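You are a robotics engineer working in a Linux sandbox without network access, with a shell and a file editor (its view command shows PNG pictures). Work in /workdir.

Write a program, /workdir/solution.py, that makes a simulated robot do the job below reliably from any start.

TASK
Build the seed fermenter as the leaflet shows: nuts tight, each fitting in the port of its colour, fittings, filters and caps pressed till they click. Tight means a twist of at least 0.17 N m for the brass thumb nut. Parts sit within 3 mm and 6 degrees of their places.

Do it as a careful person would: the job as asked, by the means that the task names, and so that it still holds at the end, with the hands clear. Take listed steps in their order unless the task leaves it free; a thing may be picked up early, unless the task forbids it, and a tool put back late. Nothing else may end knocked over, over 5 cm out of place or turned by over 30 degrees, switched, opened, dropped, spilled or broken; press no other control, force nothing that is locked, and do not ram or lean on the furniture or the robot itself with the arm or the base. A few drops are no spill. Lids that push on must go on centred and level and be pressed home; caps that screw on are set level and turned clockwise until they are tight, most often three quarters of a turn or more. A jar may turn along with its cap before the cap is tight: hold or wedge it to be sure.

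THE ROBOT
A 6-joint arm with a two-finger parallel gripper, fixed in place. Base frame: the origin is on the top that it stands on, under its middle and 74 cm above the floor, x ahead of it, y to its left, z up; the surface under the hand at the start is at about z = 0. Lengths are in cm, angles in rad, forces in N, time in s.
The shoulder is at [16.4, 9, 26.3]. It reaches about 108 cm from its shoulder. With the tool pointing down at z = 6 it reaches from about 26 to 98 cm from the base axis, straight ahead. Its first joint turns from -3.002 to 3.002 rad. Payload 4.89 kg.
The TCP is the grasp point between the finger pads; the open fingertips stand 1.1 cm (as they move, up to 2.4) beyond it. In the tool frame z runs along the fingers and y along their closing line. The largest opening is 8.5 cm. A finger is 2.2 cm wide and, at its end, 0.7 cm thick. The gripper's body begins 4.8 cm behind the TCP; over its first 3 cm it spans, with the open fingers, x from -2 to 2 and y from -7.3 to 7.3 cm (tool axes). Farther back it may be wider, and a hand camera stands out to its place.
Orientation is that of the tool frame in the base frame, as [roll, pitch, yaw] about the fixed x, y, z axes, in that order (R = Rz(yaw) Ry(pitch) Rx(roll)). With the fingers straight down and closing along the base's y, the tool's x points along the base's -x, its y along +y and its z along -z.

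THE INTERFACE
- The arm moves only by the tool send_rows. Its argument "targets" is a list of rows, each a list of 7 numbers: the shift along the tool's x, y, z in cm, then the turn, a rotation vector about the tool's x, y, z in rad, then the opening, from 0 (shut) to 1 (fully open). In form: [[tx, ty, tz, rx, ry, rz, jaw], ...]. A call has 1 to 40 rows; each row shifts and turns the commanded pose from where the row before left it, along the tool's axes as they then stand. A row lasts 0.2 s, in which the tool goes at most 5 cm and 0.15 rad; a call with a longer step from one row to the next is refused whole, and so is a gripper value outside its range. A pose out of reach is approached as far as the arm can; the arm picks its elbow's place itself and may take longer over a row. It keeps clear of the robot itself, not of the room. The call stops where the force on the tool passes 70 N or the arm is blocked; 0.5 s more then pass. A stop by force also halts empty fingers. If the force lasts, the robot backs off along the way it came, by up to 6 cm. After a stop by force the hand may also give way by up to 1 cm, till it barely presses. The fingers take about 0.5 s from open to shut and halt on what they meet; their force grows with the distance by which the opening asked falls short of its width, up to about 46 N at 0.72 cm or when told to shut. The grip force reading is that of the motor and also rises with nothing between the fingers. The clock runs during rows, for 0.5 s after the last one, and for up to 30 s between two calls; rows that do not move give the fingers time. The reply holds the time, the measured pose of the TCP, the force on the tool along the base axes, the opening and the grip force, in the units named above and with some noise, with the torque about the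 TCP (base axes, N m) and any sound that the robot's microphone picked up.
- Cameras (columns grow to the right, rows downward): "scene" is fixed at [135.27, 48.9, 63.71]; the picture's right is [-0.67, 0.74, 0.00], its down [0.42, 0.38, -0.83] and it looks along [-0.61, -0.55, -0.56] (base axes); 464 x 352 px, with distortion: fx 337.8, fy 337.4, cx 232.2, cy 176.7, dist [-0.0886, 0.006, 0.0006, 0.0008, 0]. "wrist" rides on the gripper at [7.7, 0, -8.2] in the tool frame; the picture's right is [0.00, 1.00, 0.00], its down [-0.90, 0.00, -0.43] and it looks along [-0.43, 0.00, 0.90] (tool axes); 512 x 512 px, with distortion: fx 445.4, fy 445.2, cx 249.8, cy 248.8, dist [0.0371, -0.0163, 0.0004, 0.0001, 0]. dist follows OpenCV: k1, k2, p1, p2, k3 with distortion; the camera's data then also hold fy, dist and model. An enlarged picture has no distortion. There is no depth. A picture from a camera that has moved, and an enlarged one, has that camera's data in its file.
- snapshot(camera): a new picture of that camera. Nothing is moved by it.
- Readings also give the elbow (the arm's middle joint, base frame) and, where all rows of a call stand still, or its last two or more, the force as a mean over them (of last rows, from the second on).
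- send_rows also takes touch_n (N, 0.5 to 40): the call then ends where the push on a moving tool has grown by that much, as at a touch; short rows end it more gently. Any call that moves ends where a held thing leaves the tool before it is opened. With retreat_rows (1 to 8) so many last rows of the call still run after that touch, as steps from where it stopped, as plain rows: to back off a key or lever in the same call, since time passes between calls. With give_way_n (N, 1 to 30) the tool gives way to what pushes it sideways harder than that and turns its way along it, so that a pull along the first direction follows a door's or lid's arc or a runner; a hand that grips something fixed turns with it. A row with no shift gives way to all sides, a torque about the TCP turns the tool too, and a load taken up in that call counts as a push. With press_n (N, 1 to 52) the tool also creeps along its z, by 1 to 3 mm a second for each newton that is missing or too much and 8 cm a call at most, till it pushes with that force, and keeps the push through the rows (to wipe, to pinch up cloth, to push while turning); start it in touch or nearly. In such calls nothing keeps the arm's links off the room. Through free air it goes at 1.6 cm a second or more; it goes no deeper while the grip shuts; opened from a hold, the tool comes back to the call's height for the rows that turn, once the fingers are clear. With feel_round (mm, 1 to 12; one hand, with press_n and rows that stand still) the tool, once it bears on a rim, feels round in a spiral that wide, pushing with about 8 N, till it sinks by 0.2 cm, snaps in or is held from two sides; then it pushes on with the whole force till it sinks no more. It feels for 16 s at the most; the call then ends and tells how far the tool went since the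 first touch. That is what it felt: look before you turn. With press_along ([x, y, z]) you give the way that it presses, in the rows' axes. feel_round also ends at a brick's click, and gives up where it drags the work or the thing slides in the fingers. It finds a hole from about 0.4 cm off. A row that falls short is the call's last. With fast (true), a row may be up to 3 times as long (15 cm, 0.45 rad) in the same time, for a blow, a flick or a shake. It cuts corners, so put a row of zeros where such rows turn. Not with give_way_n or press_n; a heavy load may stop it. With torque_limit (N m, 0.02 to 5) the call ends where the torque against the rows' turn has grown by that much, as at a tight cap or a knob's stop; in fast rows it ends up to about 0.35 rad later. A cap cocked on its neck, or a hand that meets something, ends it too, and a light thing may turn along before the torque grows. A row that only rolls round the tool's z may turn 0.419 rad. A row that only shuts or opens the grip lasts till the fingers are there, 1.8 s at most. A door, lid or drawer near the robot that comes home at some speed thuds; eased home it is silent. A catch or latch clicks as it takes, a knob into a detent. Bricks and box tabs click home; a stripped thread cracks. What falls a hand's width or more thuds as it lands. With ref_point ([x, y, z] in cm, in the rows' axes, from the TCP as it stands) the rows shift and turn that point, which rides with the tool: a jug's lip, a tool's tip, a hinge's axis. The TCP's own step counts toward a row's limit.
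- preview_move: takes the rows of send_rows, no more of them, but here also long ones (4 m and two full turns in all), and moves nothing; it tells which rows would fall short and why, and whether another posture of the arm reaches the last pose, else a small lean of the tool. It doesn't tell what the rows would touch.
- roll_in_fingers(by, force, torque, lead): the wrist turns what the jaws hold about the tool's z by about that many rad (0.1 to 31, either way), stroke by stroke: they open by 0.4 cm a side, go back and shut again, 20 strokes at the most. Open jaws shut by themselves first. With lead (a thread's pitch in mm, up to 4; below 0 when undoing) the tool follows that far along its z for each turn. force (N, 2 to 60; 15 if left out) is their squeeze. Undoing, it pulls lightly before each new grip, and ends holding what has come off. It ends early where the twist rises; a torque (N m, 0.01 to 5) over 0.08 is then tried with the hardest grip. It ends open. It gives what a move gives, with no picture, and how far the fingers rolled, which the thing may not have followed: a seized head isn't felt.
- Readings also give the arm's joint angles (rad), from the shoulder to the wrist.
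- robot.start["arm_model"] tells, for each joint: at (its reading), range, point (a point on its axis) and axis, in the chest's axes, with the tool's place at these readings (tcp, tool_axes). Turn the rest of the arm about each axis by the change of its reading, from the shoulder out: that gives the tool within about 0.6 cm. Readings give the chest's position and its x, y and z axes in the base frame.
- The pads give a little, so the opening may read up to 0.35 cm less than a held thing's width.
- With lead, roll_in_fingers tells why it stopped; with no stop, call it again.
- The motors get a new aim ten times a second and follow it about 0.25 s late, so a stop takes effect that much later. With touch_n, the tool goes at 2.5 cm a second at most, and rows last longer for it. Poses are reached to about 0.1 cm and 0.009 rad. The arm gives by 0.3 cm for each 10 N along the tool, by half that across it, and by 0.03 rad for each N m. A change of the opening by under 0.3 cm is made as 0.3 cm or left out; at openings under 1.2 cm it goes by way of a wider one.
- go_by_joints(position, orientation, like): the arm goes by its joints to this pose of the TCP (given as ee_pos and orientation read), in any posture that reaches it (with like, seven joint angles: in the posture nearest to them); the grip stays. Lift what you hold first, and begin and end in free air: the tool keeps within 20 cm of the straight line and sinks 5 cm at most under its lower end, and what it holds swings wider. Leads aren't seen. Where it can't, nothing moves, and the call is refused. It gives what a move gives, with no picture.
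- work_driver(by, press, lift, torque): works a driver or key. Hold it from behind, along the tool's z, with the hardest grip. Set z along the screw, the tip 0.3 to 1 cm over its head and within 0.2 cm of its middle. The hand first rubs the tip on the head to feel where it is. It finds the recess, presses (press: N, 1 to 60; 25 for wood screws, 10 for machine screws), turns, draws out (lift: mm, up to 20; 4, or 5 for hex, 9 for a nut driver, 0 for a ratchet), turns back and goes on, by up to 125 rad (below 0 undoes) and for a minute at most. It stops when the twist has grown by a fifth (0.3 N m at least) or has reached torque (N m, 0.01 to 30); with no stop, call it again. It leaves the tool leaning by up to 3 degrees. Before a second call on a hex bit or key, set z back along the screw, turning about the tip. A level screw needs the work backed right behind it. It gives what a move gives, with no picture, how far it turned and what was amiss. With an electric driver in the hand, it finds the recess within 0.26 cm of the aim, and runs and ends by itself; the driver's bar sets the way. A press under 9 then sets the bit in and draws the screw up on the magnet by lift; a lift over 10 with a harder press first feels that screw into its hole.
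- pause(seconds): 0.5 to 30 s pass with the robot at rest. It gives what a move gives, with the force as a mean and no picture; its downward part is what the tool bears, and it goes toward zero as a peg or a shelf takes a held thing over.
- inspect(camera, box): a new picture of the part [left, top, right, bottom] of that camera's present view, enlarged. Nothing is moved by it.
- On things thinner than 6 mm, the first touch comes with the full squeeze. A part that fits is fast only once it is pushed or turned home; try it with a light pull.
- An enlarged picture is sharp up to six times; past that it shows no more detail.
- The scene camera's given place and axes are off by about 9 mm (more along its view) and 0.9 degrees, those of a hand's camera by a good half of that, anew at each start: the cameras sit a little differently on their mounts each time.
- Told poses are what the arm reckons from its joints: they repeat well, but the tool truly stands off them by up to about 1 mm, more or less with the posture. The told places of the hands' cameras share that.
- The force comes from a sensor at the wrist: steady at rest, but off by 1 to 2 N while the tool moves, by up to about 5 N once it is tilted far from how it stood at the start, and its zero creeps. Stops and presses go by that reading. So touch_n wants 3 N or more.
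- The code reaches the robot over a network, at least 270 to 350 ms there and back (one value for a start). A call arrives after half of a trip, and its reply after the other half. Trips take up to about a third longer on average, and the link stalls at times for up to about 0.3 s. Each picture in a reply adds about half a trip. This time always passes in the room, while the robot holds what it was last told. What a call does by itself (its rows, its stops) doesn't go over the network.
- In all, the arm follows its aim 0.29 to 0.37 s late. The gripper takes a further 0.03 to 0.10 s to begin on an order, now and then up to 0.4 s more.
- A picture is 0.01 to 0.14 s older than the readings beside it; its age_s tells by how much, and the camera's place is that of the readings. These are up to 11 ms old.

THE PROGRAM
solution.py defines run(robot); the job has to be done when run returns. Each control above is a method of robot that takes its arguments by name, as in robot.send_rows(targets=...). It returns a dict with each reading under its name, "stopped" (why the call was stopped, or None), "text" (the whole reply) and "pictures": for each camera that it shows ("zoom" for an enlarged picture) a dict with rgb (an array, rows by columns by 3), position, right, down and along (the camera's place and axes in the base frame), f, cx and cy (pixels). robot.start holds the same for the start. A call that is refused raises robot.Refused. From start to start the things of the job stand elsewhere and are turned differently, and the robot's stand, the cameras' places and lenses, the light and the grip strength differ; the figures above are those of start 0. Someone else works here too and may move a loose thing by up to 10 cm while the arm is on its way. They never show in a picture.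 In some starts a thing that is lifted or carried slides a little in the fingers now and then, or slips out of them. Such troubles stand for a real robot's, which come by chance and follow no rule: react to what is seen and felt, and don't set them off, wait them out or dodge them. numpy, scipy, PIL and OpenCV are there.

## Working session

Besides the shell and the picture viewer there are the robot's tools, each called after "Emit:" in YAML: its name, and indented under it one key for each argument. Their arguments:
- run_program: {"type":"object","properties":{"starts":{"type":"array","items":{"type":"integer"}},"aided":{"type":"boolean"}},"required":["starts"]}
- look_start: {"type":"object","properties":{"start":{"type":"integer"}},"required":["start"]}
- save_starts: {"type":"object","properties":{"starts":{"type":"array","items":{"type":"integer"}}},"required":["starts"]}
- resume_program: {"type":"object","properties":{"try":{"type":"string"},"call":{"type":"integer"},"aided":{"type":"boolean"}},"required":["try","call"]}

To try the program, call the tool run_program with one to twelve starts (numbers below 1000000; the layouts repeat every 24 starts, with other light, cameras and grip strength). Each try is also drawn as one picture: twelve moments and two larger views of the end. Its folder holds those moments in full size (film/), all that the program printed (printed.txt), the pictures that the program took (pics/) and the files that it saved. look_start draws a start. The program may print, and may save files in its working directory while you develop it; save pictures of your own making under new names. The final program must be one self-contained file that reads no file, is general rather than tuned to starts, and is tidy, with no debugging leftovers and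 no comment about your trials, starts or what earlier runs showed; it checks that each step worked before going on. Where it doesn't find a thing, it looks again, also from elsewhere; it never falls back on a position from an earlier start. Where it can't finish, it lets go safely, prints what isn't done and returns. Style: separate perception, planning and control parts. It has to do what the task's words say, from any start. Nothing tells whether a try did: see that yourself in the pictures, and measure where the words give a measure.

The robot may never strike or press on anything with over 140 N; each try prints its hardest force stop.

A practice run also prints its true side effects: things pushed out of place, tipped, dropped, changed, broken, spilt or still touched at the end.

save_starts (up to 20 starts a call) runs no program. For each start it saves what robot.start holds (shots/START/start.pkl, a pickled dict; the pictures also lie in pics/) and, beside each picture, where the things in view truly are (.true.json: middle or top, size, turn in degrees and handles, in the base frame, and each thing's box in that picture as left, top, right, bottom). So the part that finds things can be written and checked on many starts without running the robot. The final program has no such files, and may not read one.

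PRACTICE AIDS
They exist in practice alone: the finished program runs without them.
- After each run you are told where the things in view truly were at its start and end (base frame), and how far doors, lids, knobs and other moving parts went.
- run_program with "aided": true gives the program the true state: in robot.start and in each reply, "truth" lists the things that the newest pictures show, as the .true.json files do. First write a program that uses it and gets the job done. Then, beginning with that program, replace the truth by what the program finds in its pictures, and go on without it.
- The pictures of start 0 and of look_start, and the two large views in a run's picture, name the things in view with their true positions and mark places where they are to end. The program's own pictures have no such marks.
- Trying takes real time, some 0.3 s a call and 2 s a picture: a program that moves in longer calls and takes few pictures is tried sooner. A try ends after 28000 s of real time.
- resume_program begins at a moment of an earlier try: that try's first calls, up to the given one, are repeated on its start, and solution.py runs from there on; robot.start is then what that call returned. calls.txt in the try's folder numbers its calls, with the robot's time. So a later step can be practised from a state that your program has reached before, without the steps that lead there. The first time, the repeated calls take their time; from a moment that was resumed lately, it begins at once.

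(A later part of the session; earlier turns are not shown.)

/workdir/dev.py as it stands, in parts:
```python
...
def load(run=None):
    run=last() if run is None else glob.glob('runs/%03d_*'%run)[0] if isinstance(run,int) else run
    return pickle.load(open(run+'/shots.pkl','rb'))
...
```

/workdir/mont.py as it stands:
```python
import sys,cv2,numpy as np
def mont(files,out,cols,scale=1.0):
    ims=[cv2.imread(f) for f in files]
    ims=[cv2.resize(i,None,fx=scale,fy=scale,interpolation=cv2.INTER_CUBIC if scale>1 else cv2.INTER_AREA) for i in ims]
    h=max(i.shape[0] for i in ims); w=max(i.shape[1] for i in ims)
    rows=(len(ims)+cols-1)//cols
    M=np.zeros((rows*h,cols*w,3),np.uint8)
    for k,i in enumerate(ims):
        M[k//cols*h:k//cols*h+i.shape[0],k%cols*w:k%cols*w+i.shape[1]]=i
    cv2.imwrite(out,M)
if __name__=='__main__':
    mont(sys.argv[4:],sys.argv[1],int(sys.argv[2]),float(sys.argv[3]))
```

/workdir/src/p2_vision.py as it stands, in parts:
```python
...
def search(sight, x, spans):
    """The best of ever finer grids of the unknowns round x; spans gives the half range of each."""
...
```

Emit:
run_program:
  starts: [36,37,38,39,40,41,42,43,44,45,46,47]

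```text
start 36: the program ran to its end; ended at 1495 s after 754 calls; force stops 0; side effects: none; picture: runs/043_start36/film.png
truly, at the start (base frame, cm): fermenter vessel middle [71.5, 0.8, 7.5], turned -164.0 degrees; steel turbine middle [75.9, 14.9, 1.2], turned -175.0 degrees; white spacer sleeve middle [94.7, 14.4, 1.0], turned 151.0 degrees; teal impeller middle [97.8, 8.5, 1.2], turned 155.0 degrees; red seal ring middle [110.2, -2.3, 0.6], turned -163.0 degrees; beige head plate middle [92.7, -4.7, 1.7], turned 161.0 degrees; purple spindle cap middle [108.9, 10.9, 0.7], turned -158.0 degrees; brass thumb nut middle [58.7, 6.2, 0.9], turned 169.0 degrees; brass thumb nut middle [55.8, -5.4, 0.9], turned -150.0 degrees; brass thumb nut middle [51.6, -0.5, 0.9], turned -144.0 degrees; red acidity probe middle [32.8, -13.3, 7.1], turned 174.0 degrees; blue oxygen probe middle [50.3, -15.2, 7.1], turned 174.0 degrees; yellow temperature sensor middle [37.2, -13.8, 7.0], turned 174.0 degrees; green air sparger middle [28.4, -12.9, 7.5], turned 174.0 degrees; orange sample pipe middle [45.9, -14.7, 7.0], turned 174.0 degrees; black blanking bung middle [54.7, -15.7, 9.8], turned 174.0 degrees
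truly, at the end (base frame, cm): fermenter vessel middle [71.5, 0.8, 7.5], turned -164.0 degrees; beige head plate middle [71.8, -0.2, 14.5], turned -165.0 degrees; brass thumb nut middle [76.5, 5.1, 14.9], turned 180.0 degrees; brass thumb nut middle [73.3, -5.6, 14.8], turned 133.0 degrees; brass thumb nut middle [65.0, 1.8, 14.8], turned 38.0 degrees; red acidity probe middle [74.0, -1.7, 11.9], turned -110.0 degrees; blue oxygen probe middle [70.6, -2.6, 11.9], turned -166.0 degrees; yellow temperature sensor middle [74.9, 1.7, 11.8], turned -150.0 degrees; green air sparger middle [68.1, -0.2, 12.3], turned -161.0 degrees; orange sample pipe middle [72.4, 4.1, 11.8], turned 134.0 degrees; black blanking bung middle [69.0, 3.2, 14.5], turned -161.0 degrees; green inlet filter middle [68.1, -0.2, 19.5], turned -170.0 degrees; orange sample cap middle [72.4, 4.1, 17.9], turned 164.0 degrees; finned condenser middle [71.5, 0.8, 18.2], turned -101.0 degrees; white exhaust filter middle [71.5, 0.7, 22.4], turned -156.0 degrees
The fermenter is built.

start 37: the program ran to its end; ended at 1565 s after 831 calls; force stops 1, the hardest at 70 N; side effects: none; picture: runs/043_start37/film.png
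truly, at the start (base frame, cm): fermenter vessel middle [70.9, 0.5, 7.5], turned -169.0 degrees; steel turbine middle [84.9, 14.5, 1.2], turned -153.0 degrees; white spacer sleeve middle [88.3, 6.7, 1.0], turned -142.0 degrees; teal impeller middle [97.3, 9.2, 1.2], turned 143.0 degrees; red seal ring middle [110.7, -5.2, 0.6], turned 170.0 degrees; beige head plate middle [93.5, -5.4, 1.7], turned 166.0 degrees; purple spindle cap middle [98.6, 16.6, 0.7], turned -174.0 degrees; brass thumb nut middle [71.6, 16.0, 0.9], turned -159.0 degrees; brass thumb nut middle [55.5, -8.7, 0.9], turned 154.0 degrees; brass thumb nut middle [48.3, 14.0, 0.9], turned 174.0 degrees; red acidity probe middle [35.5, -20.1, 7.1], turned -172.0 degrees; blue oxygen probe middle [52.9, -17.5, 7.1], turned -172.0 degrees; yellow temperature sensor middle [39.9, -19.4, 7.0], turned -172.0 degrees; green air sparger middle [31.2, -20.7, 7.5], turned -172.0 degrees; orange sample pipe middle [48.6, -18.1, 7.0], turned -172.0 degrees; black blanking bung middle [57.3, -16.8, 9.8], turned -172.0 degrees
truly, at the end (base frame, cm): fermenter vessel middle [70.8, 0.5, 7.5], turned -169.0 degrees; steel turbine middle [70.8, 0.5, 5.2], turned -168.0 degrees; beige head plate middle [70.9, -0.6, 14.5], turned -169.0 degrees; brass thumb nut middle [76.1, 4.4, 14.9], turned -164.0 degrees; brass thumb nut middle [72.0, -6.0, 14.8], turned 153.0 degrees; brass thumb nut middle [64.4, 2.1, 14.8], turned 46.0 degrees; red acidity probe middle [73.0, -2.2, 11.9], turned -115.0 degrees; blue oxygen probe middle [69.6, -2.9, 11.9], turned -151.0 degrees; yellow temperature sensor middle [74.2, 1.1, 11.8], turned -130.0 degrees; green air sparger middle [67.3, -0.3, 12.3], turned -121.0 degrees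; orange sample pipe middle [71.9, 3.7, 11.8], turned -141.0 degrees; black blanking bung middle [68.4, 3.0, 14.5], turned -150.0 degrees; green inlet filter middle [67.3, -0.3, 19.6], turned 179.0 degrees; orange sample cap middle [71.9, 3.7, 17.9], turned 176.0 degrees; finned condenser middle [70.7, 0.4, 18.2], turned -136.0 degrees; white exhaust filter middle [70.7, 0.4, 22.4], turned -162.0 degrees
The fermenter is built.

start 38: the program ran to its end; ended at 1599 s after 806 calls; force stops 0; side effects: none; picture: runs/043_start38/film.png
truly, at the start (base frame, cm): fermenter vessel middle [69.5, -0.8, 7.5], turned -175.0 degrees; steel turbine middle [94.0, -0.3, 1.2], turned 156.0 degrees; white spacer sleeve middle [87.2, 2.1, 1.0], turned -147.0 degrees; teal impeller middle [99.6, 9.8, 1.2], turned -171.0 degrees; red seal ring middle [107.7, -2.2, 0.6], turned 170.0 degrees; beige head plate middle [90.2, -15.4, 1.7], turned -171.0 degrees; purple spindle cap middle [109.1, 13.1, 0.7], turned 166.0 degrees; brass thumb nut middle [67.5, 14.9, 0.9], turned 154.0 degrees; brass thumb nut middle [53.3, 5.0, 0.9], turned -161.0 degrees; brass thumb nut middle [52.8, 14.9, 0.9], turned -161.0 degrees; red acidity probe middle [31.8, -11.7, 7.1], turned -169.0 degrees; blue oxygen probe middle [49.0, -8.2, 7.1], turned -169.0 degrees; yellow temperature sensor middle [36.1, -10.9, 7.0], turned -169.0 degrees; green air sparger middle [27.5, -12.6, 7.5], turned -169.0 degrees; orange sample pipe middle [44.7, -9.1, 7.0], turned -169.0 degrees; black blanking bung middle [53.4, -7.4, 9.8], turned -169.0 degrees
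truly, at the end (base frame, cm): fermenter vessel middle [69.5, -0.9, 7.5], turned -176.0 degrees; steel turbine middle [69.5, -0.9, 5.2], turned 120.0 degrees; beige head plate middle [69.5, -1.9, 14.5], turned -177.0 degrees; brass thumb nut middle [69.9, -7.4, 14.8], turned 92.0 degrees; brass thumb nut middle [63.3, 1.6, 14.8], turned 4.0 degrees; brass thumb nut middle [75.3, 2.3, 14.8], turned -170.0 degrees; red acidity probe middle [71.4, -3.8, 11.9], turned -125.0 degrees; blue oxygen probe middle [67.9, -4.0, 11.9], turned -161.0 degrees; yellow temperature sensor middle [73.0, -0.7, 11.8], turned -135.0 degrees; green air sparger middle [66.0, -1.1, 12.3], turned -121.0 degrees; orange sample pipe middle [71.0, 2.2, 11.8], turned -134.0 degrees; black blanking bung middle [67.5, 2.0, 14.5], turned -159.0 degrees; green inlet filter middle [65.9, -1.1, 19.6], turned 142.0 degrees; orange sample cap middle [71.0, 2.2, 17.9], turned 156.0 degrees; finned condenser middle [69.4, -0.9, 18.2], turned -138.0 degrees; white exhaust filter middle [69.4, -0.9, 22.4], turned -163.0 degrees
The fermenter is built.

start 39: the program ran to its end; ended at 1629 s after 755 calls; force stops 0; side effects: none; picture: runs/043_start39/film.png
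truly, at the start (base frame, cm): fermenter vessel middle [75.2, -4.6, 7.5], turned 176.0 degrees; steel turbine middle [80.1, 10.3, 1.2], turned -180.0 degrees; white spacer sleeve middle [87.1, 6.0, 1.0], turned 152.0 degrees; teal impeller middle [97.1, 13.7, 1.2], turned -153.0 degrees; red seal ring middle [110.5, -3.4, 0.6], turned 163.0 degrees; beige head plate middle [94.5, -9.7, 1.7], turned 176.0 degrees; purple spindle cap middle [97.9, 1.3, 0.7], turned 165.0 degrees; brass thumb nut middle [57.6, -6.4, 0.9], turned 165.0 degrees; brass thumb nut middle [59.6, 0.1, 0.9], turned -152.0 degrees; brass thumb nut middle [55.2, 2.4, 0.9], turned 176.0 degrees; red acidity probe middle [40.1, -20.9, 7.1], turned -165.0 degrees; blue oxygen probe middle [57.1, -16.4, 7.1], turned -165.0 degrees; yellow temperature sensor middle [44.3, -19.7, 7.0], turned -165.0 degrees; green air sparger middle [35.8, -22.0, 7.5], turned -165.0 degrees; orange sample pipe middle [52.8, -17.5, 7.0], turned -165.0 degrees; black blanking bung middle [61.4, -15.3, 9.8], turned -165.0 degrees
truly, at the end (base frame, cm): fermenter vessel middle [75.2, -4.7, 7.5], turned 175.0 degrees; steel turbine middle [75.3, -4.7, 5.2], turned 179.0 degrees; beige head plate middle [75.1, -5.7, 14.5], turned 174.0 degrees; brass thumb nut middle [74.6, -11.2, 14.8], turned 116.0 degrees; brass thumb nut middle [81.5, -2.5, 14.8], turned -152.0 degrees; brass thumb nut middle [69.6, -1.3, 14.8], turned 6.0 degrees; red acidity probe middle [76.6, -7.9, 11.9], turned -131.0 degrees; blue oxygen probe middle [73.1, -7.6, 11.9], turned -151.0 degrees; yellow temperature sensor middle [78.7, -5.1, 11.8], turned -136.0 degrees; green air sparger middle [71.7, -4.4, 12.3], turned -121.0 degrees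; orange sample pipe middle [77.2, -1.9, 11.8], turned -141.0 degrees; black blanking bung middle [73.7, -1.5, 14.5], turned -151.0 degrees; green inlet filter middle [71.7, -4.4, 19.6], turned -136.0 degrees; orange sample cap middle [77.2, -1.9, 17.9], turned -177.0 degrees; finned condenser middle [75.2, -4.7, 18.2], turned -142.0 degrees; white exhaust filter middle [75.2, -4.7, 22.4], turned -168.0 degrees
The fermenter is built.

start 40: the program ran to its end; ended at 1614 s after 827 calls; force stops 0; side effects: none; picture: runs/043_start40/film.png
truly, at the start (base frame, cm): fermenter vessel middle [71.9, -7.2, 7.5], turned 161.0 degrees; steel turbine middle [83.1, 11.9, 1.2], turned -143.0 degrees; white spacer sleeve middle [92.3, 11.8, 1.0], turned 150.0 degrees; teal impeller middle [97.9, 5.6, 1.2], turned -156.0 degrees; red seal ring middle [109.2, -3.4, 0.6], turned 179.0 degrees; beige head plate middle [91.7, -9.0, 1.7], turned -174.0 degrees; purple spindle cap middle [97.1, 14.6, 0.7], turned 155.0 degrees; brass thumb nut middle [64.0, 10.5, 0.9], turned -149.0 degrees; brass thumb nut middle [52.6, 0.6, 0.9], turned 153.0 degrees; brass thumb nut middle [48.8, 5.3, 0.9], turned 170.0 degrees; red acidity probe middle [30.6, -12.5, 7.1], turned -165.0 degrees; blue oxygen probe middle [47.6, -8.0, 7.1], turned -165.0 degrees; yellow temperature sensor middle [34.9, -11.4, 7.0], turned -165.0 degrees; green air sparger middle [26.4, -13.6, 7.5], turned -165.0 degrees; orange sample pipe middle [43.4, -9.1, 7.0], turned -165.0 degrees; black blanking bung middle [51.9, -6.8, 9.8], turned -165.0 degrees
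truly, at the end (base frame, cm): fermenter vessel middle [71.9, -7.2, 7.5], turned 161.0 degrees; steel turbine middle [71.8, -7.2, 5.2], turned -136.0 degrees; beige head plate middle [71.5, -8.1, 14.5], turned 161.0 degrees; brass thumb nut middle [78.4, -6.4, 14.8], turned 178.0 degrees; brass thumb nut middle [69.8, -13.4, 14.8], turned 109.0 degrees; brass thumb nut middle [67.1, -2.6, 14.8], turned 86.0 degrees; red acidity probe middle [72.5, -10.6, 11.9], turned -143.0 degrees; yellow temperature sensor middle [75.1, -8.2, 11.8], turned -134.0 degrees; green air sparger middle [68.5, -6.0, 12.3], turned -115.0 degrees; orange sample pipe middle [74.4, -4.8, 11.8], turned -149.0 degrees; black blanking bung middle [71.1, -3.7, 14.5], turned -158.0 degrees; green inlet filter middle [68.5, -6.0, 19.6], turned 131.0 degrees; orange sample cap middle [74.4, -4.8, 17.9], turned 167.0 degrees; finned condenser middle [71.8, -7.1, 18.2], turned -144.0 degrees; white exhaust filter middle [71.8, -7.1, 22.4], turned 144.0 degrees; probe holder middle [39.1, -10.2, 4.6], turned -165.0 degrees
The fermenter is built.

start 41: the program ran to its end; ended at 1638 s after 836 calls; force stops 0; side effects: none; picture: runs/043_start41/film.png
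truly, at the start (base frame, cm): fermenter vessel middle [71.3, -2.2, 7.5], turned 164.0 degrees; steel turbine middle [84.6, 12.6, 1.2], turned -178.0 degrees; white spacer sleeve middle [86.5, 7.2, 1.0], turned -160.0 degrees; teal impeller middle [97.5, 12.2, 1.2], turned 147.0 degrees; red seal ring middle [109.2, -0.3, 0.6], turned -154.0 degrees; beige head plate middle [90.7, -5.3, 1.7], turned 173.0 degrees; purple spindle cap middle [105.4, 14.0, 0.7], turned 160.0 degrees; brass thumb nut middle [63.8, 12.7, 0.9], turned -160.0 degrees; brass thumb nut middle [53.7, 3.3, 0.9], turned 150.0 degrees; brass thumb nut middle [49.1, 5.1, 0.9], turned 175.0 degrees; red acidity probe middle [31.7, -9.7, 7.1], turned 177.0 degrees; blue oxygen probe middle [49.3, -10.7, 7.1], turned 177.0 degrees; yellow temperature sensor middle [36.1, -9.9, 7.0], turned 177.0 degrees; green air sparger middle [27.3, -9.4, 7.5], turned 177.0 degrees; orange sample pipe middle [44.9, -10.4, 7.0], turned 177.0 degrees; black blanking bung middle [53.7, -11.0, 9.8], turned 177.0 degrees
truly, at the end (base frame, cm): fermenter vessel middle [71.2, -2.2, 7.5], turned 163.0 degrees; steel turbine middle [71.2, -2.2, 5.2], turned 161.0 degrees; beige head plate middle [70.9, -3.1, 14.5], turned 163.0 degrees; brass thumb nut middle [66.3, 2.2, 14.8], turned -18.0 degrees; brass thumb nut middle [69.3, -8.5, 14.8], turned 72.0 degrees; brass thumb nut middle [77.7, -1.3, 14.8], turned -155.0 degrees; red acidity probe middle [71.9, -5.6, 11.9], turned -140.0 degrees; yellow temperature sensor middle [74.5, -3.2, 11.8], turned -156.0 degrees; green air sparger middle [67.8, -1.1, 12.3], turned -140.0 degrees; orange sample pipe middle [73.7, 0.2, 11.8], turned -160.0 degrees; black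 blanking bung middle [70.4, 1.3, 14.5], turned -166.0 degrees; green inlet filter middle [67.8, -1.1, 19.5], turned -179.0 degrees; orange sample cap middle [73.7, 0.2, 17.9], turned -157.0 degrees; finned condenser middle [71.1, -2.2, 18.2], turned -156.0 degrees; white exhaust filter middle [71.1, -2.1, 22.4], turned 149.0 degrees
The fermenter is built.

start 42: the program ran to its end; ended at 1545 s after 807 calls; force stops 0; side effects: none; picture: runs/043_start42/film.png
truly, at the start (base frame, cm): fermenter vessel middle [72.6, -5.8, 7.5], turned 170.0 degrees; steel turbine middle [78.9, 10.4, 1.2], turned -180.0 degrees; white spacer sleeve middle [92.9, 17.1, 1.0], turned -172.0 degrees; teal impeller middle [100.9, 14.8, 1.2], turned -172.0 degrees; red seal ring middle [110.0, 1.4, 0.6], turned -152.0 degrees; beige head plate middle [92.1, -6.1, 1.7], turned -171.0 degrees; purple spindle cap middle [94.9, 13.2, 0.7], turned -148.0 degrees; brass thumb nut middle [59.6, 1.8, 0.9], turned 155.0 degrees; brass thumb nut middle [62.5, 8.7, 0.9], turned -180.0 degrees; brass thumb nut middle [47.6, 5.1, 0.9], turned -172.0 degrees; red acidity probe middle [32.8, -16.2, 7.1], turned -179.0 degrees; blue oxygen probe middle [50.4, -15.8, 7.1], turned -179.0 degrees; yellow temperature sensor middle [37.2, -16.1, 7.0], turned -179.0 degrees; green air sparger middle [28.4, -16.3, 7.5], turned -179.0 degrees; orange sample pipe middle [46.0, -15.9, 7.0], turned -179.0 degrees; black blanking bung middle [54.8, -15.7, 9.8], turned -179.0 degrees
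truly, at the end (base frame, cm): fermenter vessel middle [72.6, -5.8, 7.5], turned 170.0 degrees; steel turbine middle [72.6, -5.9, 5.2], turned 171.0 degrees; white spacer sleeve middle [72.6, -5.8, 7.4], turned 169.0 degrees; red seal ring middle [72.5, -5.8, 12.2], turned -162.0 degrees; beige head plate middle [72.4, -6.9, 14.5], turned 170.0 degrees; brass thumb nut middle [71.4, -12.3, 14.8], turned 122.0 degrees; brass thumb nut middle [78.9, -4.1, 14.8], turned 170.0 degrees; brass thumb nut middle [67.2, -2.0, 14.8], turned 110.0 degrees; red acidity probe middle [73.7, -9.2, 11.9], turned -133.0 degrees; blue oxygen probe middle [70.3, -8.5, 11.9], turned -164.0 degrees; yellow temperature sensor middle [76.0, -6.5, 11.8], turned -145.0 degrees; green air sparger middle [69.1, -5.2, 12.3], turned -149.0 degrees; orange sample pipe middle [74.8, -3.2, 11.8], turned -129.0 degrees; black blanking bung middle [71.4, -2.6, 14.5], turned -160.0 degrees; green inlet filter middle [69.1, -5.2, 19.6], turned 163.0 degrees; orange sample cap middle [74.8, -3.2, 17.9], turned -170.0 degrees
The fermenter is built.

start 43: the program ran to its end; ended at 1657 s after 848 calls; force stops 0; side effects: none; picture: runs/043_start43/film.png
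truly, at the start (base frame, cm): fermenter vessel middle [69.9, -5.3, 7.5], turned 175.0 degrees; steel turbine middle [80.0, 8.6, 1.2], turned 169.0 degrees; white spacer sleeve middle [93.3, 5.5, 1.0], turned -175.0 degrees; teal impeller middle [88.7, 5.0, 1.2], turned 174.0 degrees; red seal ring middle [106.3, -1.7, 0.6], turned -168.0 degrees; beige head plate middle [90.4, -9.9, 1.7], turned -176.0 degrees; purple spindle cap middle [93.4, 9.9, 0.7], turned -145.0 degrees; brass thumb nut middle [57.0, -1.6, 0.9], turned -164.0 degrees; brass thumb nut middle [51.2, -3.2, 0.9], turned -178.0 degrees; brass thumb nut middle [44.5, 4.3, 0.9], turned 152.0 degrees; red acidity probe middle [32.0, -16.0, 7.1], turned -169.0 degrees; blue oxygen probe middle [49.3, -12.5, 7.1], turned -169.0 degrees; yellow temperature sensor middle [36.3, -15.2, 7.0], turned -169.0 degrees; green air sparger middle [27.7, -16.9, 7.5], turned -169.0 degrees; orange sample pipe middle [45.0, -13.4, 7.0], turned -169.0 degrees; black blanking bung middle [53.6, -11.7, 9.8], turned -169.0 degrees
truly, at the end (base frame, cm): fermenter vessel middle [69.9, -5.4, 7.5], turned 174.0 degrees; steel turbine middle [69.9, -5.4, 5.2], turned 172.0 degrees; beige head plate middle [69.7, -6.5, 14.5], turned 174.0 degrees; brass thumb nut middle [76.1, -3.2, 14.8], turned -155.0 degrees; brass thumb nut middle [69.2, -12.0, 14.8], turned 112.0 degrees; brass thumb nut middle [64.2, -2.0, 14.8], turned -55.0 degrees; red acidity probe middle [71.2, -8.7, 11.9], turned -128.0 degrees; yellow temperature sensor middle [73.3, -5.8, 11.8], turned -144.0 degrees; green air sparger middle [66.3, -5.1, 12.3], turned 120.0 degrees; orange sample pipe middle [71.9, -2.6, 11.8], turned -130.0 degrees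; black blanking bung middle [68.4, -2.3, 14.5], turned -155.0 degrees; green inlet filter middle [66.3, -5.1, 19.5], turned 178.0 degrees; orange sample cap middle [71.9, -2.6, 17.9], turned -180.0 degrees; finned condenser middle [69.8, -5.5, 18.2], turned -140.0 degrees; white exhaust filter middle [69.8, -5.4, 22.4], turned 156.0 degrees
The fermenter is built.

start 44: the program ran to its end; ended at 1544 s after 817 calls; force stops 0; side effects: none; picture: runs/043_start44/film.png
truly, at the start (base frame, cm): fermenter vessel middle [71.0, -5.0, 7.5], turned -165.0 degrees; steel turbine middle [78.6, 9.3, 1.2], turned -144.0 degrees; white spacer sleeve middle [88.1, 13.7, 1.0], turned 175.0 degrees; teal impeller middle [85.9, 5.2, 1.2], turned 144.0 degrees; red seal ring middle [111.2, 1.2, 0.6], turned 162.0 degrees; beige head plate middle [93.4, -9.8, 1.7], turned -157.0 degrees; purple spindle cap middle [107.5, 11.3, 0.7], turned 178.0 degrees; brass thumb nut middle [64.8, 12.8, 0.9], turned 162.0 degrees; brass thumb nut middle [50.3, 6.6, 0.9], turned -170.0 degrees; brass thumb nut middle [41.8, 3.8, 0.9], turned -158.0 degrees; red acidity probe middle [30.8, -7.0, 7.1], turned 170.0 degrees; blue oxygen probe middle [48.2, -10.1, 7.1], turned 170.0 degrees; yellow temperature sensor middle [35.2, -7.8, 7.0], turned 170.0 degrees; green air sparger middle [26.5, -6.2, 7.5], turned 170.0 degrees; orange sample pipe middle [43.8, -9.3, 7.0], turned 170.0 degrees; black blanking bung middle [52.5, -10.9, 9.8], turned 170.0 degrees
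truly, at the end (base frame, cm): fermenter vessel middle [70.9, -5.1, 7.5], turned -167.0 degrees; beige head plate middle [71.1, -6.2, 14.5], turned -167.0 degrees; brass thumb nut middle [72.5, -11.5, 14.8], turned 48.0 degrees; brass thumb nut middle [76.1, -1.0, 14.8], turned -168.0 degrees; brass thumb nut middle [64.5, -3.8, 14.8], turned 49.0 degrees; red acidity probe middle [73.3, -7.7, 11.9], turned 167.0 degrees; yellow temperature sensor middle [74.3, -4.4, 11.8], turned -170.0 degrees; green air sparger middle [67.5, -6.0, 12.3], turned 145.0 degrees; orange sample pipe middle [71.9, -1.8, 11.8], turned -147.0 degrees; black blanking bung middle [68.5, -2.6, 14.5], turned -177.0 degrees; green inlet filter middle [67.5, -6.0, 19.6], turned -175.0 degrees; orange sample cap middle [71.9, -1.8, 17.9], turned -174.0 degrees; finned condenser middle [70.9, -5.2, 18.2], turned -168.0 degrees; white exhaust filter middle [70.9, -5.2, 22.4], turned 153.0 degrees; probe holder middle [39.5, -8.5, 4.6], turned 170.0 degrees
The fermenter is built.

start 45: the program ran to its end; ended at 1909 s after 899 calls; force stops 0; side effects: none; picture: runs/043_start45/film.png
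truly, at the start (base frame, cm): fermenter vessel middle [72.3, -3.1, 7.5], turned 171.0 degrees; steel turbine middle [72.4, 13.9, 1.2], turned 147.0 degrees; white spacer sleeve middle [82.4, 15.7, 1.0], turned -176.0 degrees; teal impeller middle [98.1, 11.6, 1.2], turned -154.0 degrees; red seal ring middle [110.5, -5.3, 0.6], turned -170.0 degrees; beige head plate middle [94.4, -1.4, 1.7], turned -174.0 degrees; purple spindle cap middle [107.2, 10.9, 0.7], turned -172.0 degrees; brass thumb nut middle [64.9, 9.5, 0.9], turned -141.0 degrees; brass thumb nut middle [64.3, 16.4, 0.9], turned -166.0 degrees; brass thumb nut middle [54.0, 4.2, 0.9], turned -171.0 degrees; red acidity probe middle [31.9, -7.9, 7.1], turned -173.0 degrees; blue oxygen probe middle [49.4, -5.7, 7.1], turned -173.0 degrees; yellow temperature sensor middle [36.3, -7.3, 7.0], turned -173.0 degrees; green air sparger middle [27.5, -8.4, 7.5], turned -173.0 degrees; orange sample pipe middle [45.0, -6.3, 7.0], turned -173.0 degrees; black blanking bung middle [53.7, -5.2, 9.8], turned -173.0 degrees
truly, at the end (base frame, cm): fermenter vessel middle [72.3, -3.2, 7.5], turned 171.0 degrees; steel turbine middle [72.2, -3.2, 5.2], turned 113.0 degrees; beige head plate middle [72.0, -4.2, 14.5], turned 171.0 degrees; brass thumb nut middle [78.6, -1.4, 14.9], turned 175.0 degrees; brass thumb nut middle [66.8, 0.6, 14.8], turned -22.0 degrees; brass thumb nut middle [71.2, -9.7, 14.8], turned -173.0 degrees; red acidity probe middle [73.4, -6.5, 11.9], turned -137.0 degrees; blue oxygen probe middle [70.0, -5.9, 11.9], turned -177.0 degrees; yellow temperature sensor middle [75.7, -3.8, 11.8], turned -147.0 degrees; green air sparger middle [68.8, -2.7, 12.3], turned -132.0 degrees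; orange sample pipe middle [74.4, -0.5, 11.8], turned -149.0 degrees; black blanking bung middle [71.0, 0.1, 14.5], turned -167.0 degrees; green inlet filter middle [68.7, -2.6, 19.6], turned -180.0 degrees; orange sample cap middle [74.4, -0.5, 17.9], turned -145.0 degrees; finned condenser middle [72.2, -3.2, 18.2], turned -152.0 degrees; white exhaust filter middle [72.2, -3.2, 22.4], turned -144.0 degrees
The fermenter is built.

start 46: the program ran to its end; ended at 1497 s after 776 calls; force stops 0; side effects: none; picture: runs/043_start46/film.png
truly, at the start (base frame, cm): fermenter vessel middle [72.2, -7.0, 7.5], turned -151.0 degrees; steel turbine middle [82.8, 14.9, 1.2], turned -179.0 degrees; white spacer sleeve middle [79.4, 7.3, 1.0], turned 172.0 degrees; teal impeller middle [97.8, 12.0, 1.2], turned 164.0 degrees; red seal ring middle [109.8, -3.4, 0.6], turned -175.0 degrees; beige head plate middle [94.5, -2.8, 1.7], turned -174.0 degrees; purple spindle cap middle [110.0, 14.0, 0.7], turned -147.0 degrees; brass thumb nut middle [68.2, 12.0, 0.9], turned 156.0 degrees; brass thumb nut middle [57.1, 3.5, 0.9], turned 174.0 degrees; brass thumb nut middle [50.4, 1.3, 0.9], turned -159.0 degrees; red acidity probe middle [32.1, -6.9, 7.1], turned 173.0 degrees; blue oxygen probe middle [49.6, -9.1, 7.1], turned 173.0 degrees; yellow temperature sensor middle [36.5, -7.5, 7.0], turned 173.0 degrees; green air sparger middle [27.8, -6.4, 7.5], turned 173.0 degrees; orange sample pipe middle [45.2, -8.5, 7.0], turned 173.0 degrees; black blanking bung middle [54.0, -9.6, 9.8], turned 173.0 degrees
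truly, at the end (base frame, cm): fermenter vessel middle [72.2, -7.1, 7.5], turned -152.0 degrees; steel turbine middle [72.2, -7.1, 5.2], turned 146.0 degrees; beige head plate middle [72.7, -8.1, 14.5], turned -152.0 degrees; brass thumb nut middle [75.3, -12.9, 14.8], turned 32.0 degrees; brass thumb nut middle [76.2, -1.8, 14.8], turned 175.0 degrees; brass thumb nut middle [65.6, -7.5, 14.8], turned 31.0 degrees; red acidity probe middle [75.2, -9.1, 11.9], turned -99.0 degrees; blue oxygen probe middle [72.1, -10.7, 11.9], turned -179.0 degrees; yellow temperature sensor middle [75.3, -5.6, 11.8], turned -159.0 degrees; green air sparger middle [69.1, -8.8, 12.3], turned 165.0 degrees; orange sample pipe middle [72.4, -3.7, 11.8], turned -134.0 degrees; black blanking bung middle [69.3, -5.3, 14.5], turned -180.0 degrees; green inlet filter middle [69.1, -8.8, 19.6], turned 160.0 degrees; orange sample cap middle [72.3, -3.7, 17.9], turned -130.0 degrees; finned condenser middle [72.2, -7.2, 18.2], turned -169.0 degrees; white exhaust filter middle [72.2, -7.2, 22.4], turned 162.0 degrees
The fermenter is built.

start 47: the program ran to its end; ended at 1462 s after 741 calls; force stops 0; side effects: none; picture: runs/043_start47/film.png
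truly, at the start (base frame, cm): fermenter vessel middle [71.1, -8.1, 7.5], turned -170.0 degrees; steel turbine middle [76.2, 6.3, 1.2], turned 164.0 degrees; white spacer sleeve middle [83.4, 12.9, 1.0], turned 179.0 degrees; teal impeller middle [94.6, 5.8, 1.2], turned -166.0 degrees; red seal ring middle [107.6, -9.3, 0.6], turned 170.0 degrees; beige head plate middle [91.1, -10.3, 1.7], turned 169.0 degrees; purple spindle cap middle [103.8, 15.2, 0.7], turned -171.0 degrees; brass thumb nut middle [57.8, 5.3, 0.9], turned -165.0 degrees; brass thumb nut middle [47.9, -2.1, 0.9], turned 178.0 degrees; brass thumb nut middle [52.8, 2.5, 0.9], turned -164.0 degrees; red acidity probe middle [34.0, -11.8, 7.1], turned 166.0 degrees; blue oxygen probe middle [51.0, -16.1, 7.1], turned 166.0 degrees; yellow temperature sensor middle [38.2, -12.9, 7.0], turned 166.0 degrees; green air sparger middle [29.7, -10.7, 7.5], turned 166.0 degrees; orange sample pipe middle [46.8, -15.0, 7.0], turned 166.0 degrees; black blanking bung middle [55.3, -17.2, 9.8], turned 166.0 degrees
truly, at the end (base frame, cm): fermenter vessel middle [70.9, -8.1, 7.5], turned -170.0 degrees; steel turbine middle [71.0, -8.1, 5.2], turned 131.0 degrees; beige head plate middle [71.1, -9.1, 14.5], turned -170.0 degrees; brass thumb nut middle [76.3, -4.3, 14.8], turned -165.0 degrees; brass thumb nut middle [64.6, -6.4, 14.8], turned 1.0 degrees; brass thumb nut middle [72.1, -14.6, 14.8], turned 108.0 degrees; red acidity probe middle [73.1, -10.8, 11.9], turned -113.0 degrees; blue oxygen probe middle [69.7, -11.4, 11.9], turned 176.0 degrees; yellow temperature sensor middle [74.3, -7.5, 11.8], turned -170.0 degrees; green air sparger middle [67.4, -8.7, 12.3], turned -154.0 degrees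; orange sample pipe middle [72.1, -4.8, 11.8], turned -169.0 degrees; black blanking bung middle [68.6, -5.4, 14.5], turned -174.0 degrees; green inlet filter middle [67.4, -8.7, 19.5], turned 124.0 degrees; orange sample cap middle [72.1, -4.8, 17.9], turned -177.0 degrees; finned condenser middle [70.9, -8.1, 18.2], turned -170.0 degrees; white exhaust filter middle [70.9, -8.1, 22.4], turned 152.0 degrees
The fermenter is built.
```

```bash
cd /workdir && ls runs/043_start40 runs/043_start40/film && ls runs/043_start40/pics | tail -4 && python -c "
from PIL import Image
print(Image.open('runs/043_start40/film.png').size)"; grep -i -E 'stop|70' runs/043_start37/calls.txt | grep -i -E 'force' | head -3 | cut -c1-300; head -3 runs/043_start37/calls.txt | cut -c1-200
```

```text
runs/043_start40:
calls.txt
film
film.png
pics
printed.txt
solution.py

runs/043_start40/film:
00_0s.png
01_41s.png
02_92s.png
03_155s.png
04_251s.png
05_387s.png
06_541s.png
07_838s.png
08_988s.png
09_1154s.png
10_1420s.png
11_1614s.png
869_zoom.json
869_zoom.png
884_zoom.json
884_zoom.png
(1280, 1000)
1 1.2 s send_rows
2 4.6 s send_rows
3 5.0 s inspect
```

View /workdir/runs/043_start40/film.png

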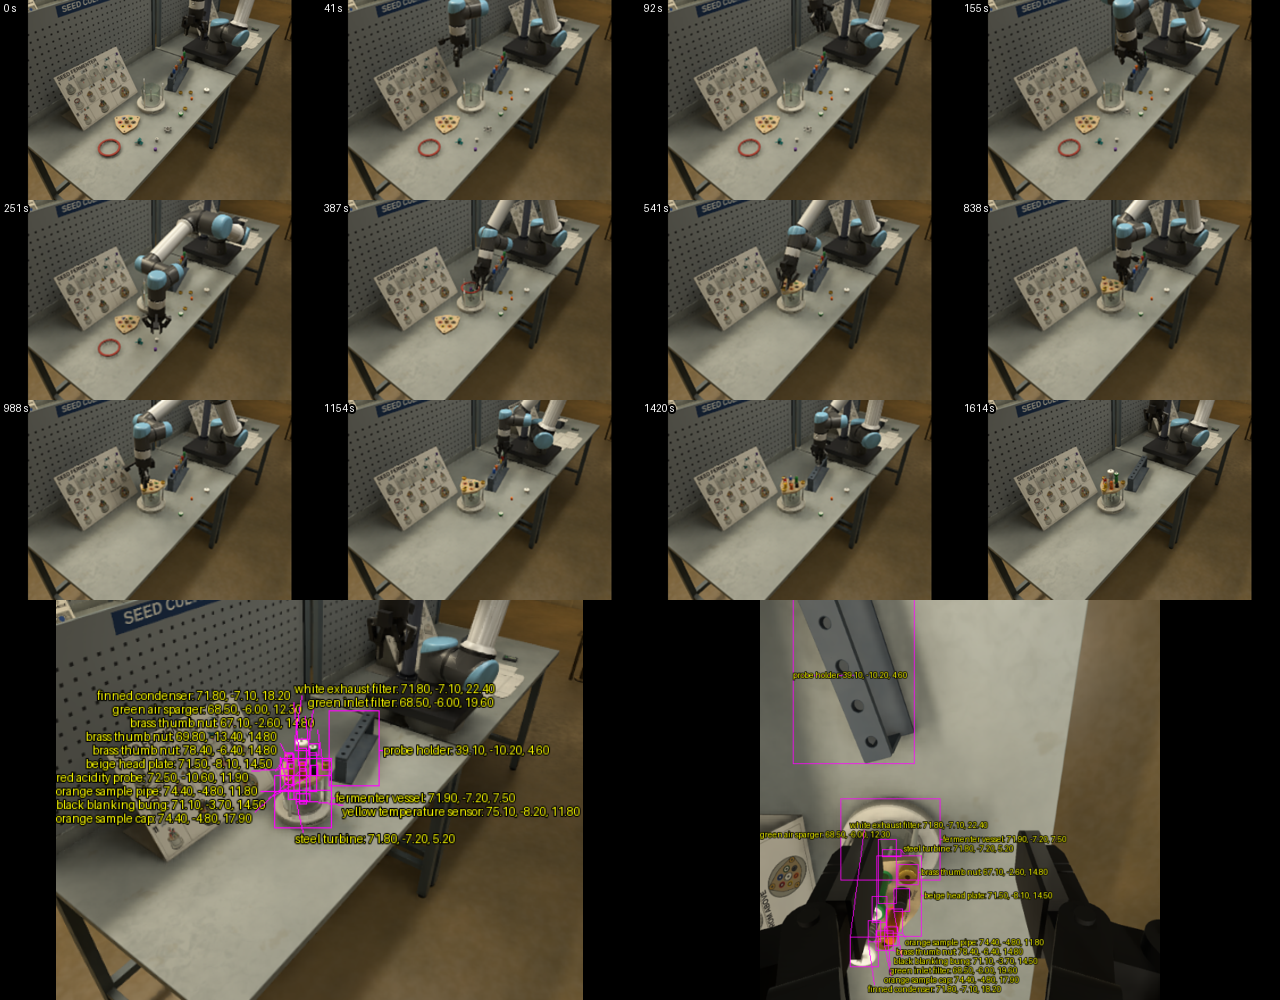

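```bash
cd /workdir && for s in 37 40 41 42 43 44; do ls runs/043_start$s/pics/*.png | sort -V | tail -2; done > o1.txt; cat o1.txt | tr '\n' ' '; python mont.py v/a.png 4 0.6 $(cat o1.txt); ls runs/043_start40/pics/*.png | wc -l
```

```text
runs/043_start37/pics/881_zoom.png runs/043_start37/pics/891_zoom.png runs/043_start40/pics/869_zoom.png runs/043_start40/pics/884_zoom.png runs/043_start41/pics/881_zoom.png runs/043_start41/pics/896_zoom.png runs/043_start42/pics/849_zoom.png runs/043_start42/pics/864_zoom.png runs/043_start43/pics/898_zoom.png runs/043_start43/pics/909_zoom.png runs/043_start44/pics/861_zoom.png runs/043_start44/pics/876_zoom.png 252
```

View /workdir/v/a.png

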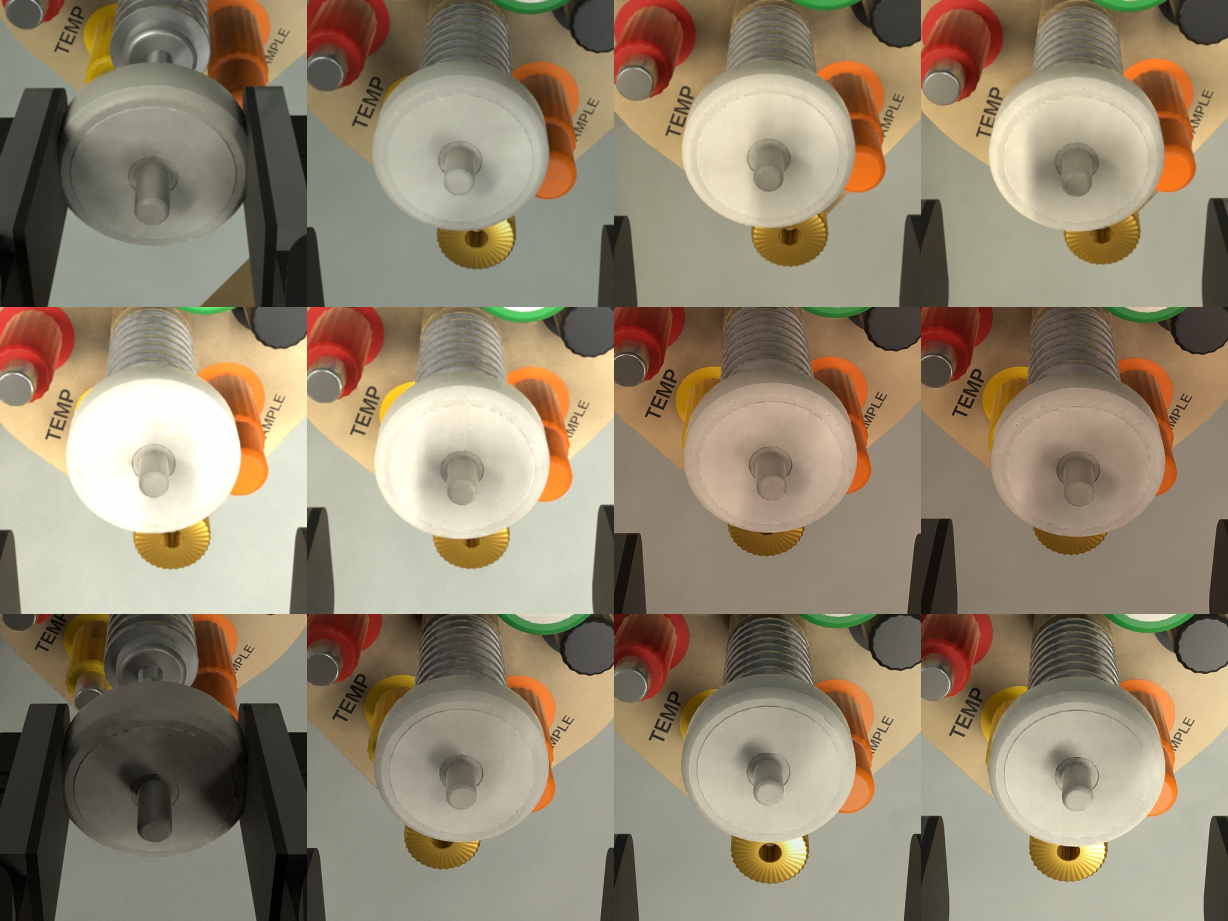

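```bash
cd /workdir && python - <<'EOF'
import glob,json,re,cv2,numpy as np
ims=[]
for s in (40,41,43,44):
    fs=sorted(glob.glob(f'runs/043_start{s}/pics/*.json'),key=lambda f:int(re.search(r'/(\d+)_',f[20:]).group(1)))
    wide=[f for f in fs if json.load(open(f)).get('f',json.load(open(f)).get('fx',0))<700]
    for f in wide[-2:]:
        im=cv2.imread(f.replace('.json','.png')); im=cv2.resize(im,(512,512))[60:440,66:446]; cv2.putText(im,f'{s} '+f.split('/')[-1],(4,16),0,0.5,(0,255,255),1); ims.append(im)
cv2.imwrite('v/a.png',np.vstack([np.hstack(ims[:4]),np.hstack(ims[4:])]))
EOF
```

```text
(no output)
```

View /workdir/v/a.png

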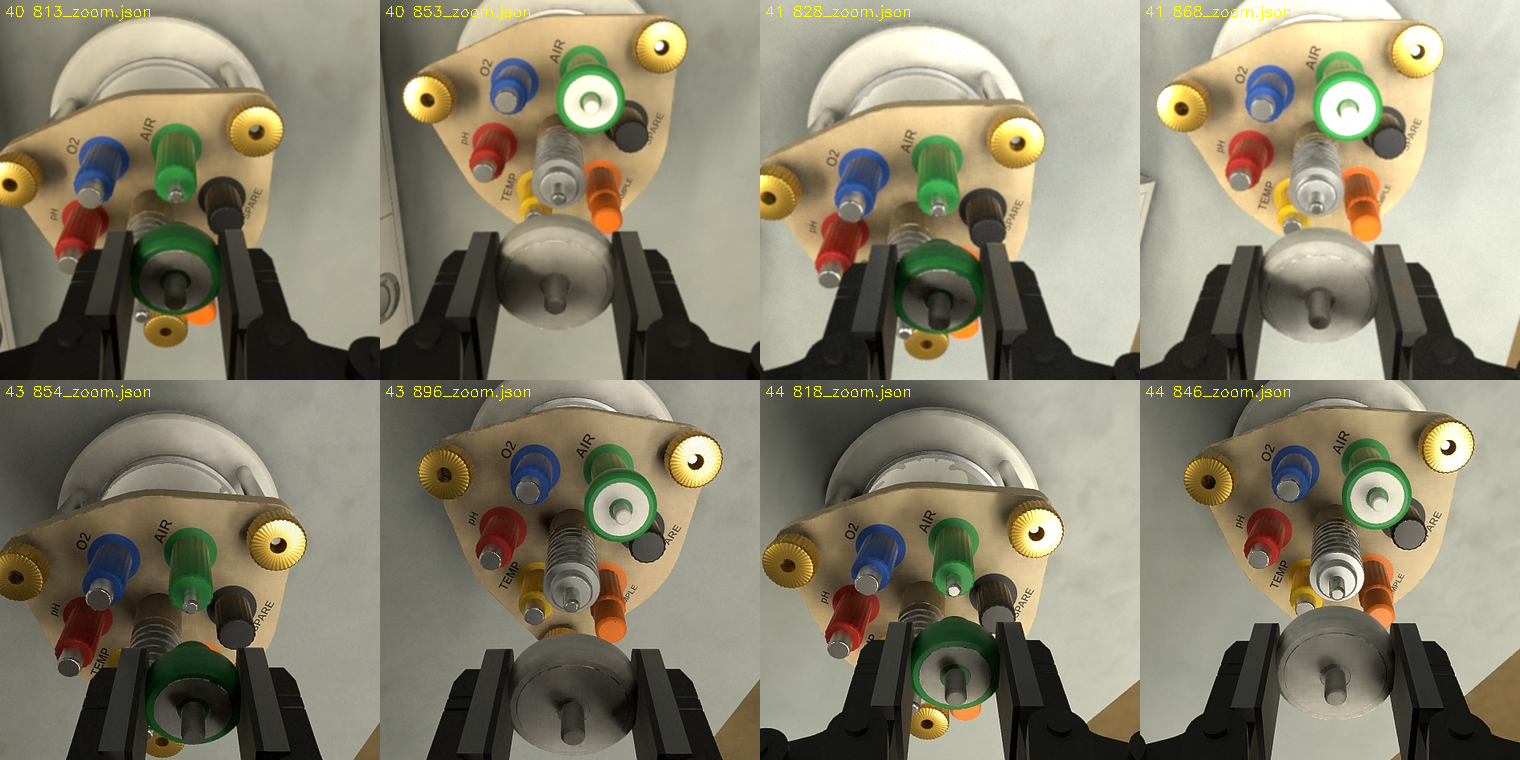

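```bash
cd /workdir && cmp solution.py bak/final_r43.py; cat runs/043_start37/printed.txt
```

```text
The fermenter is built.
```

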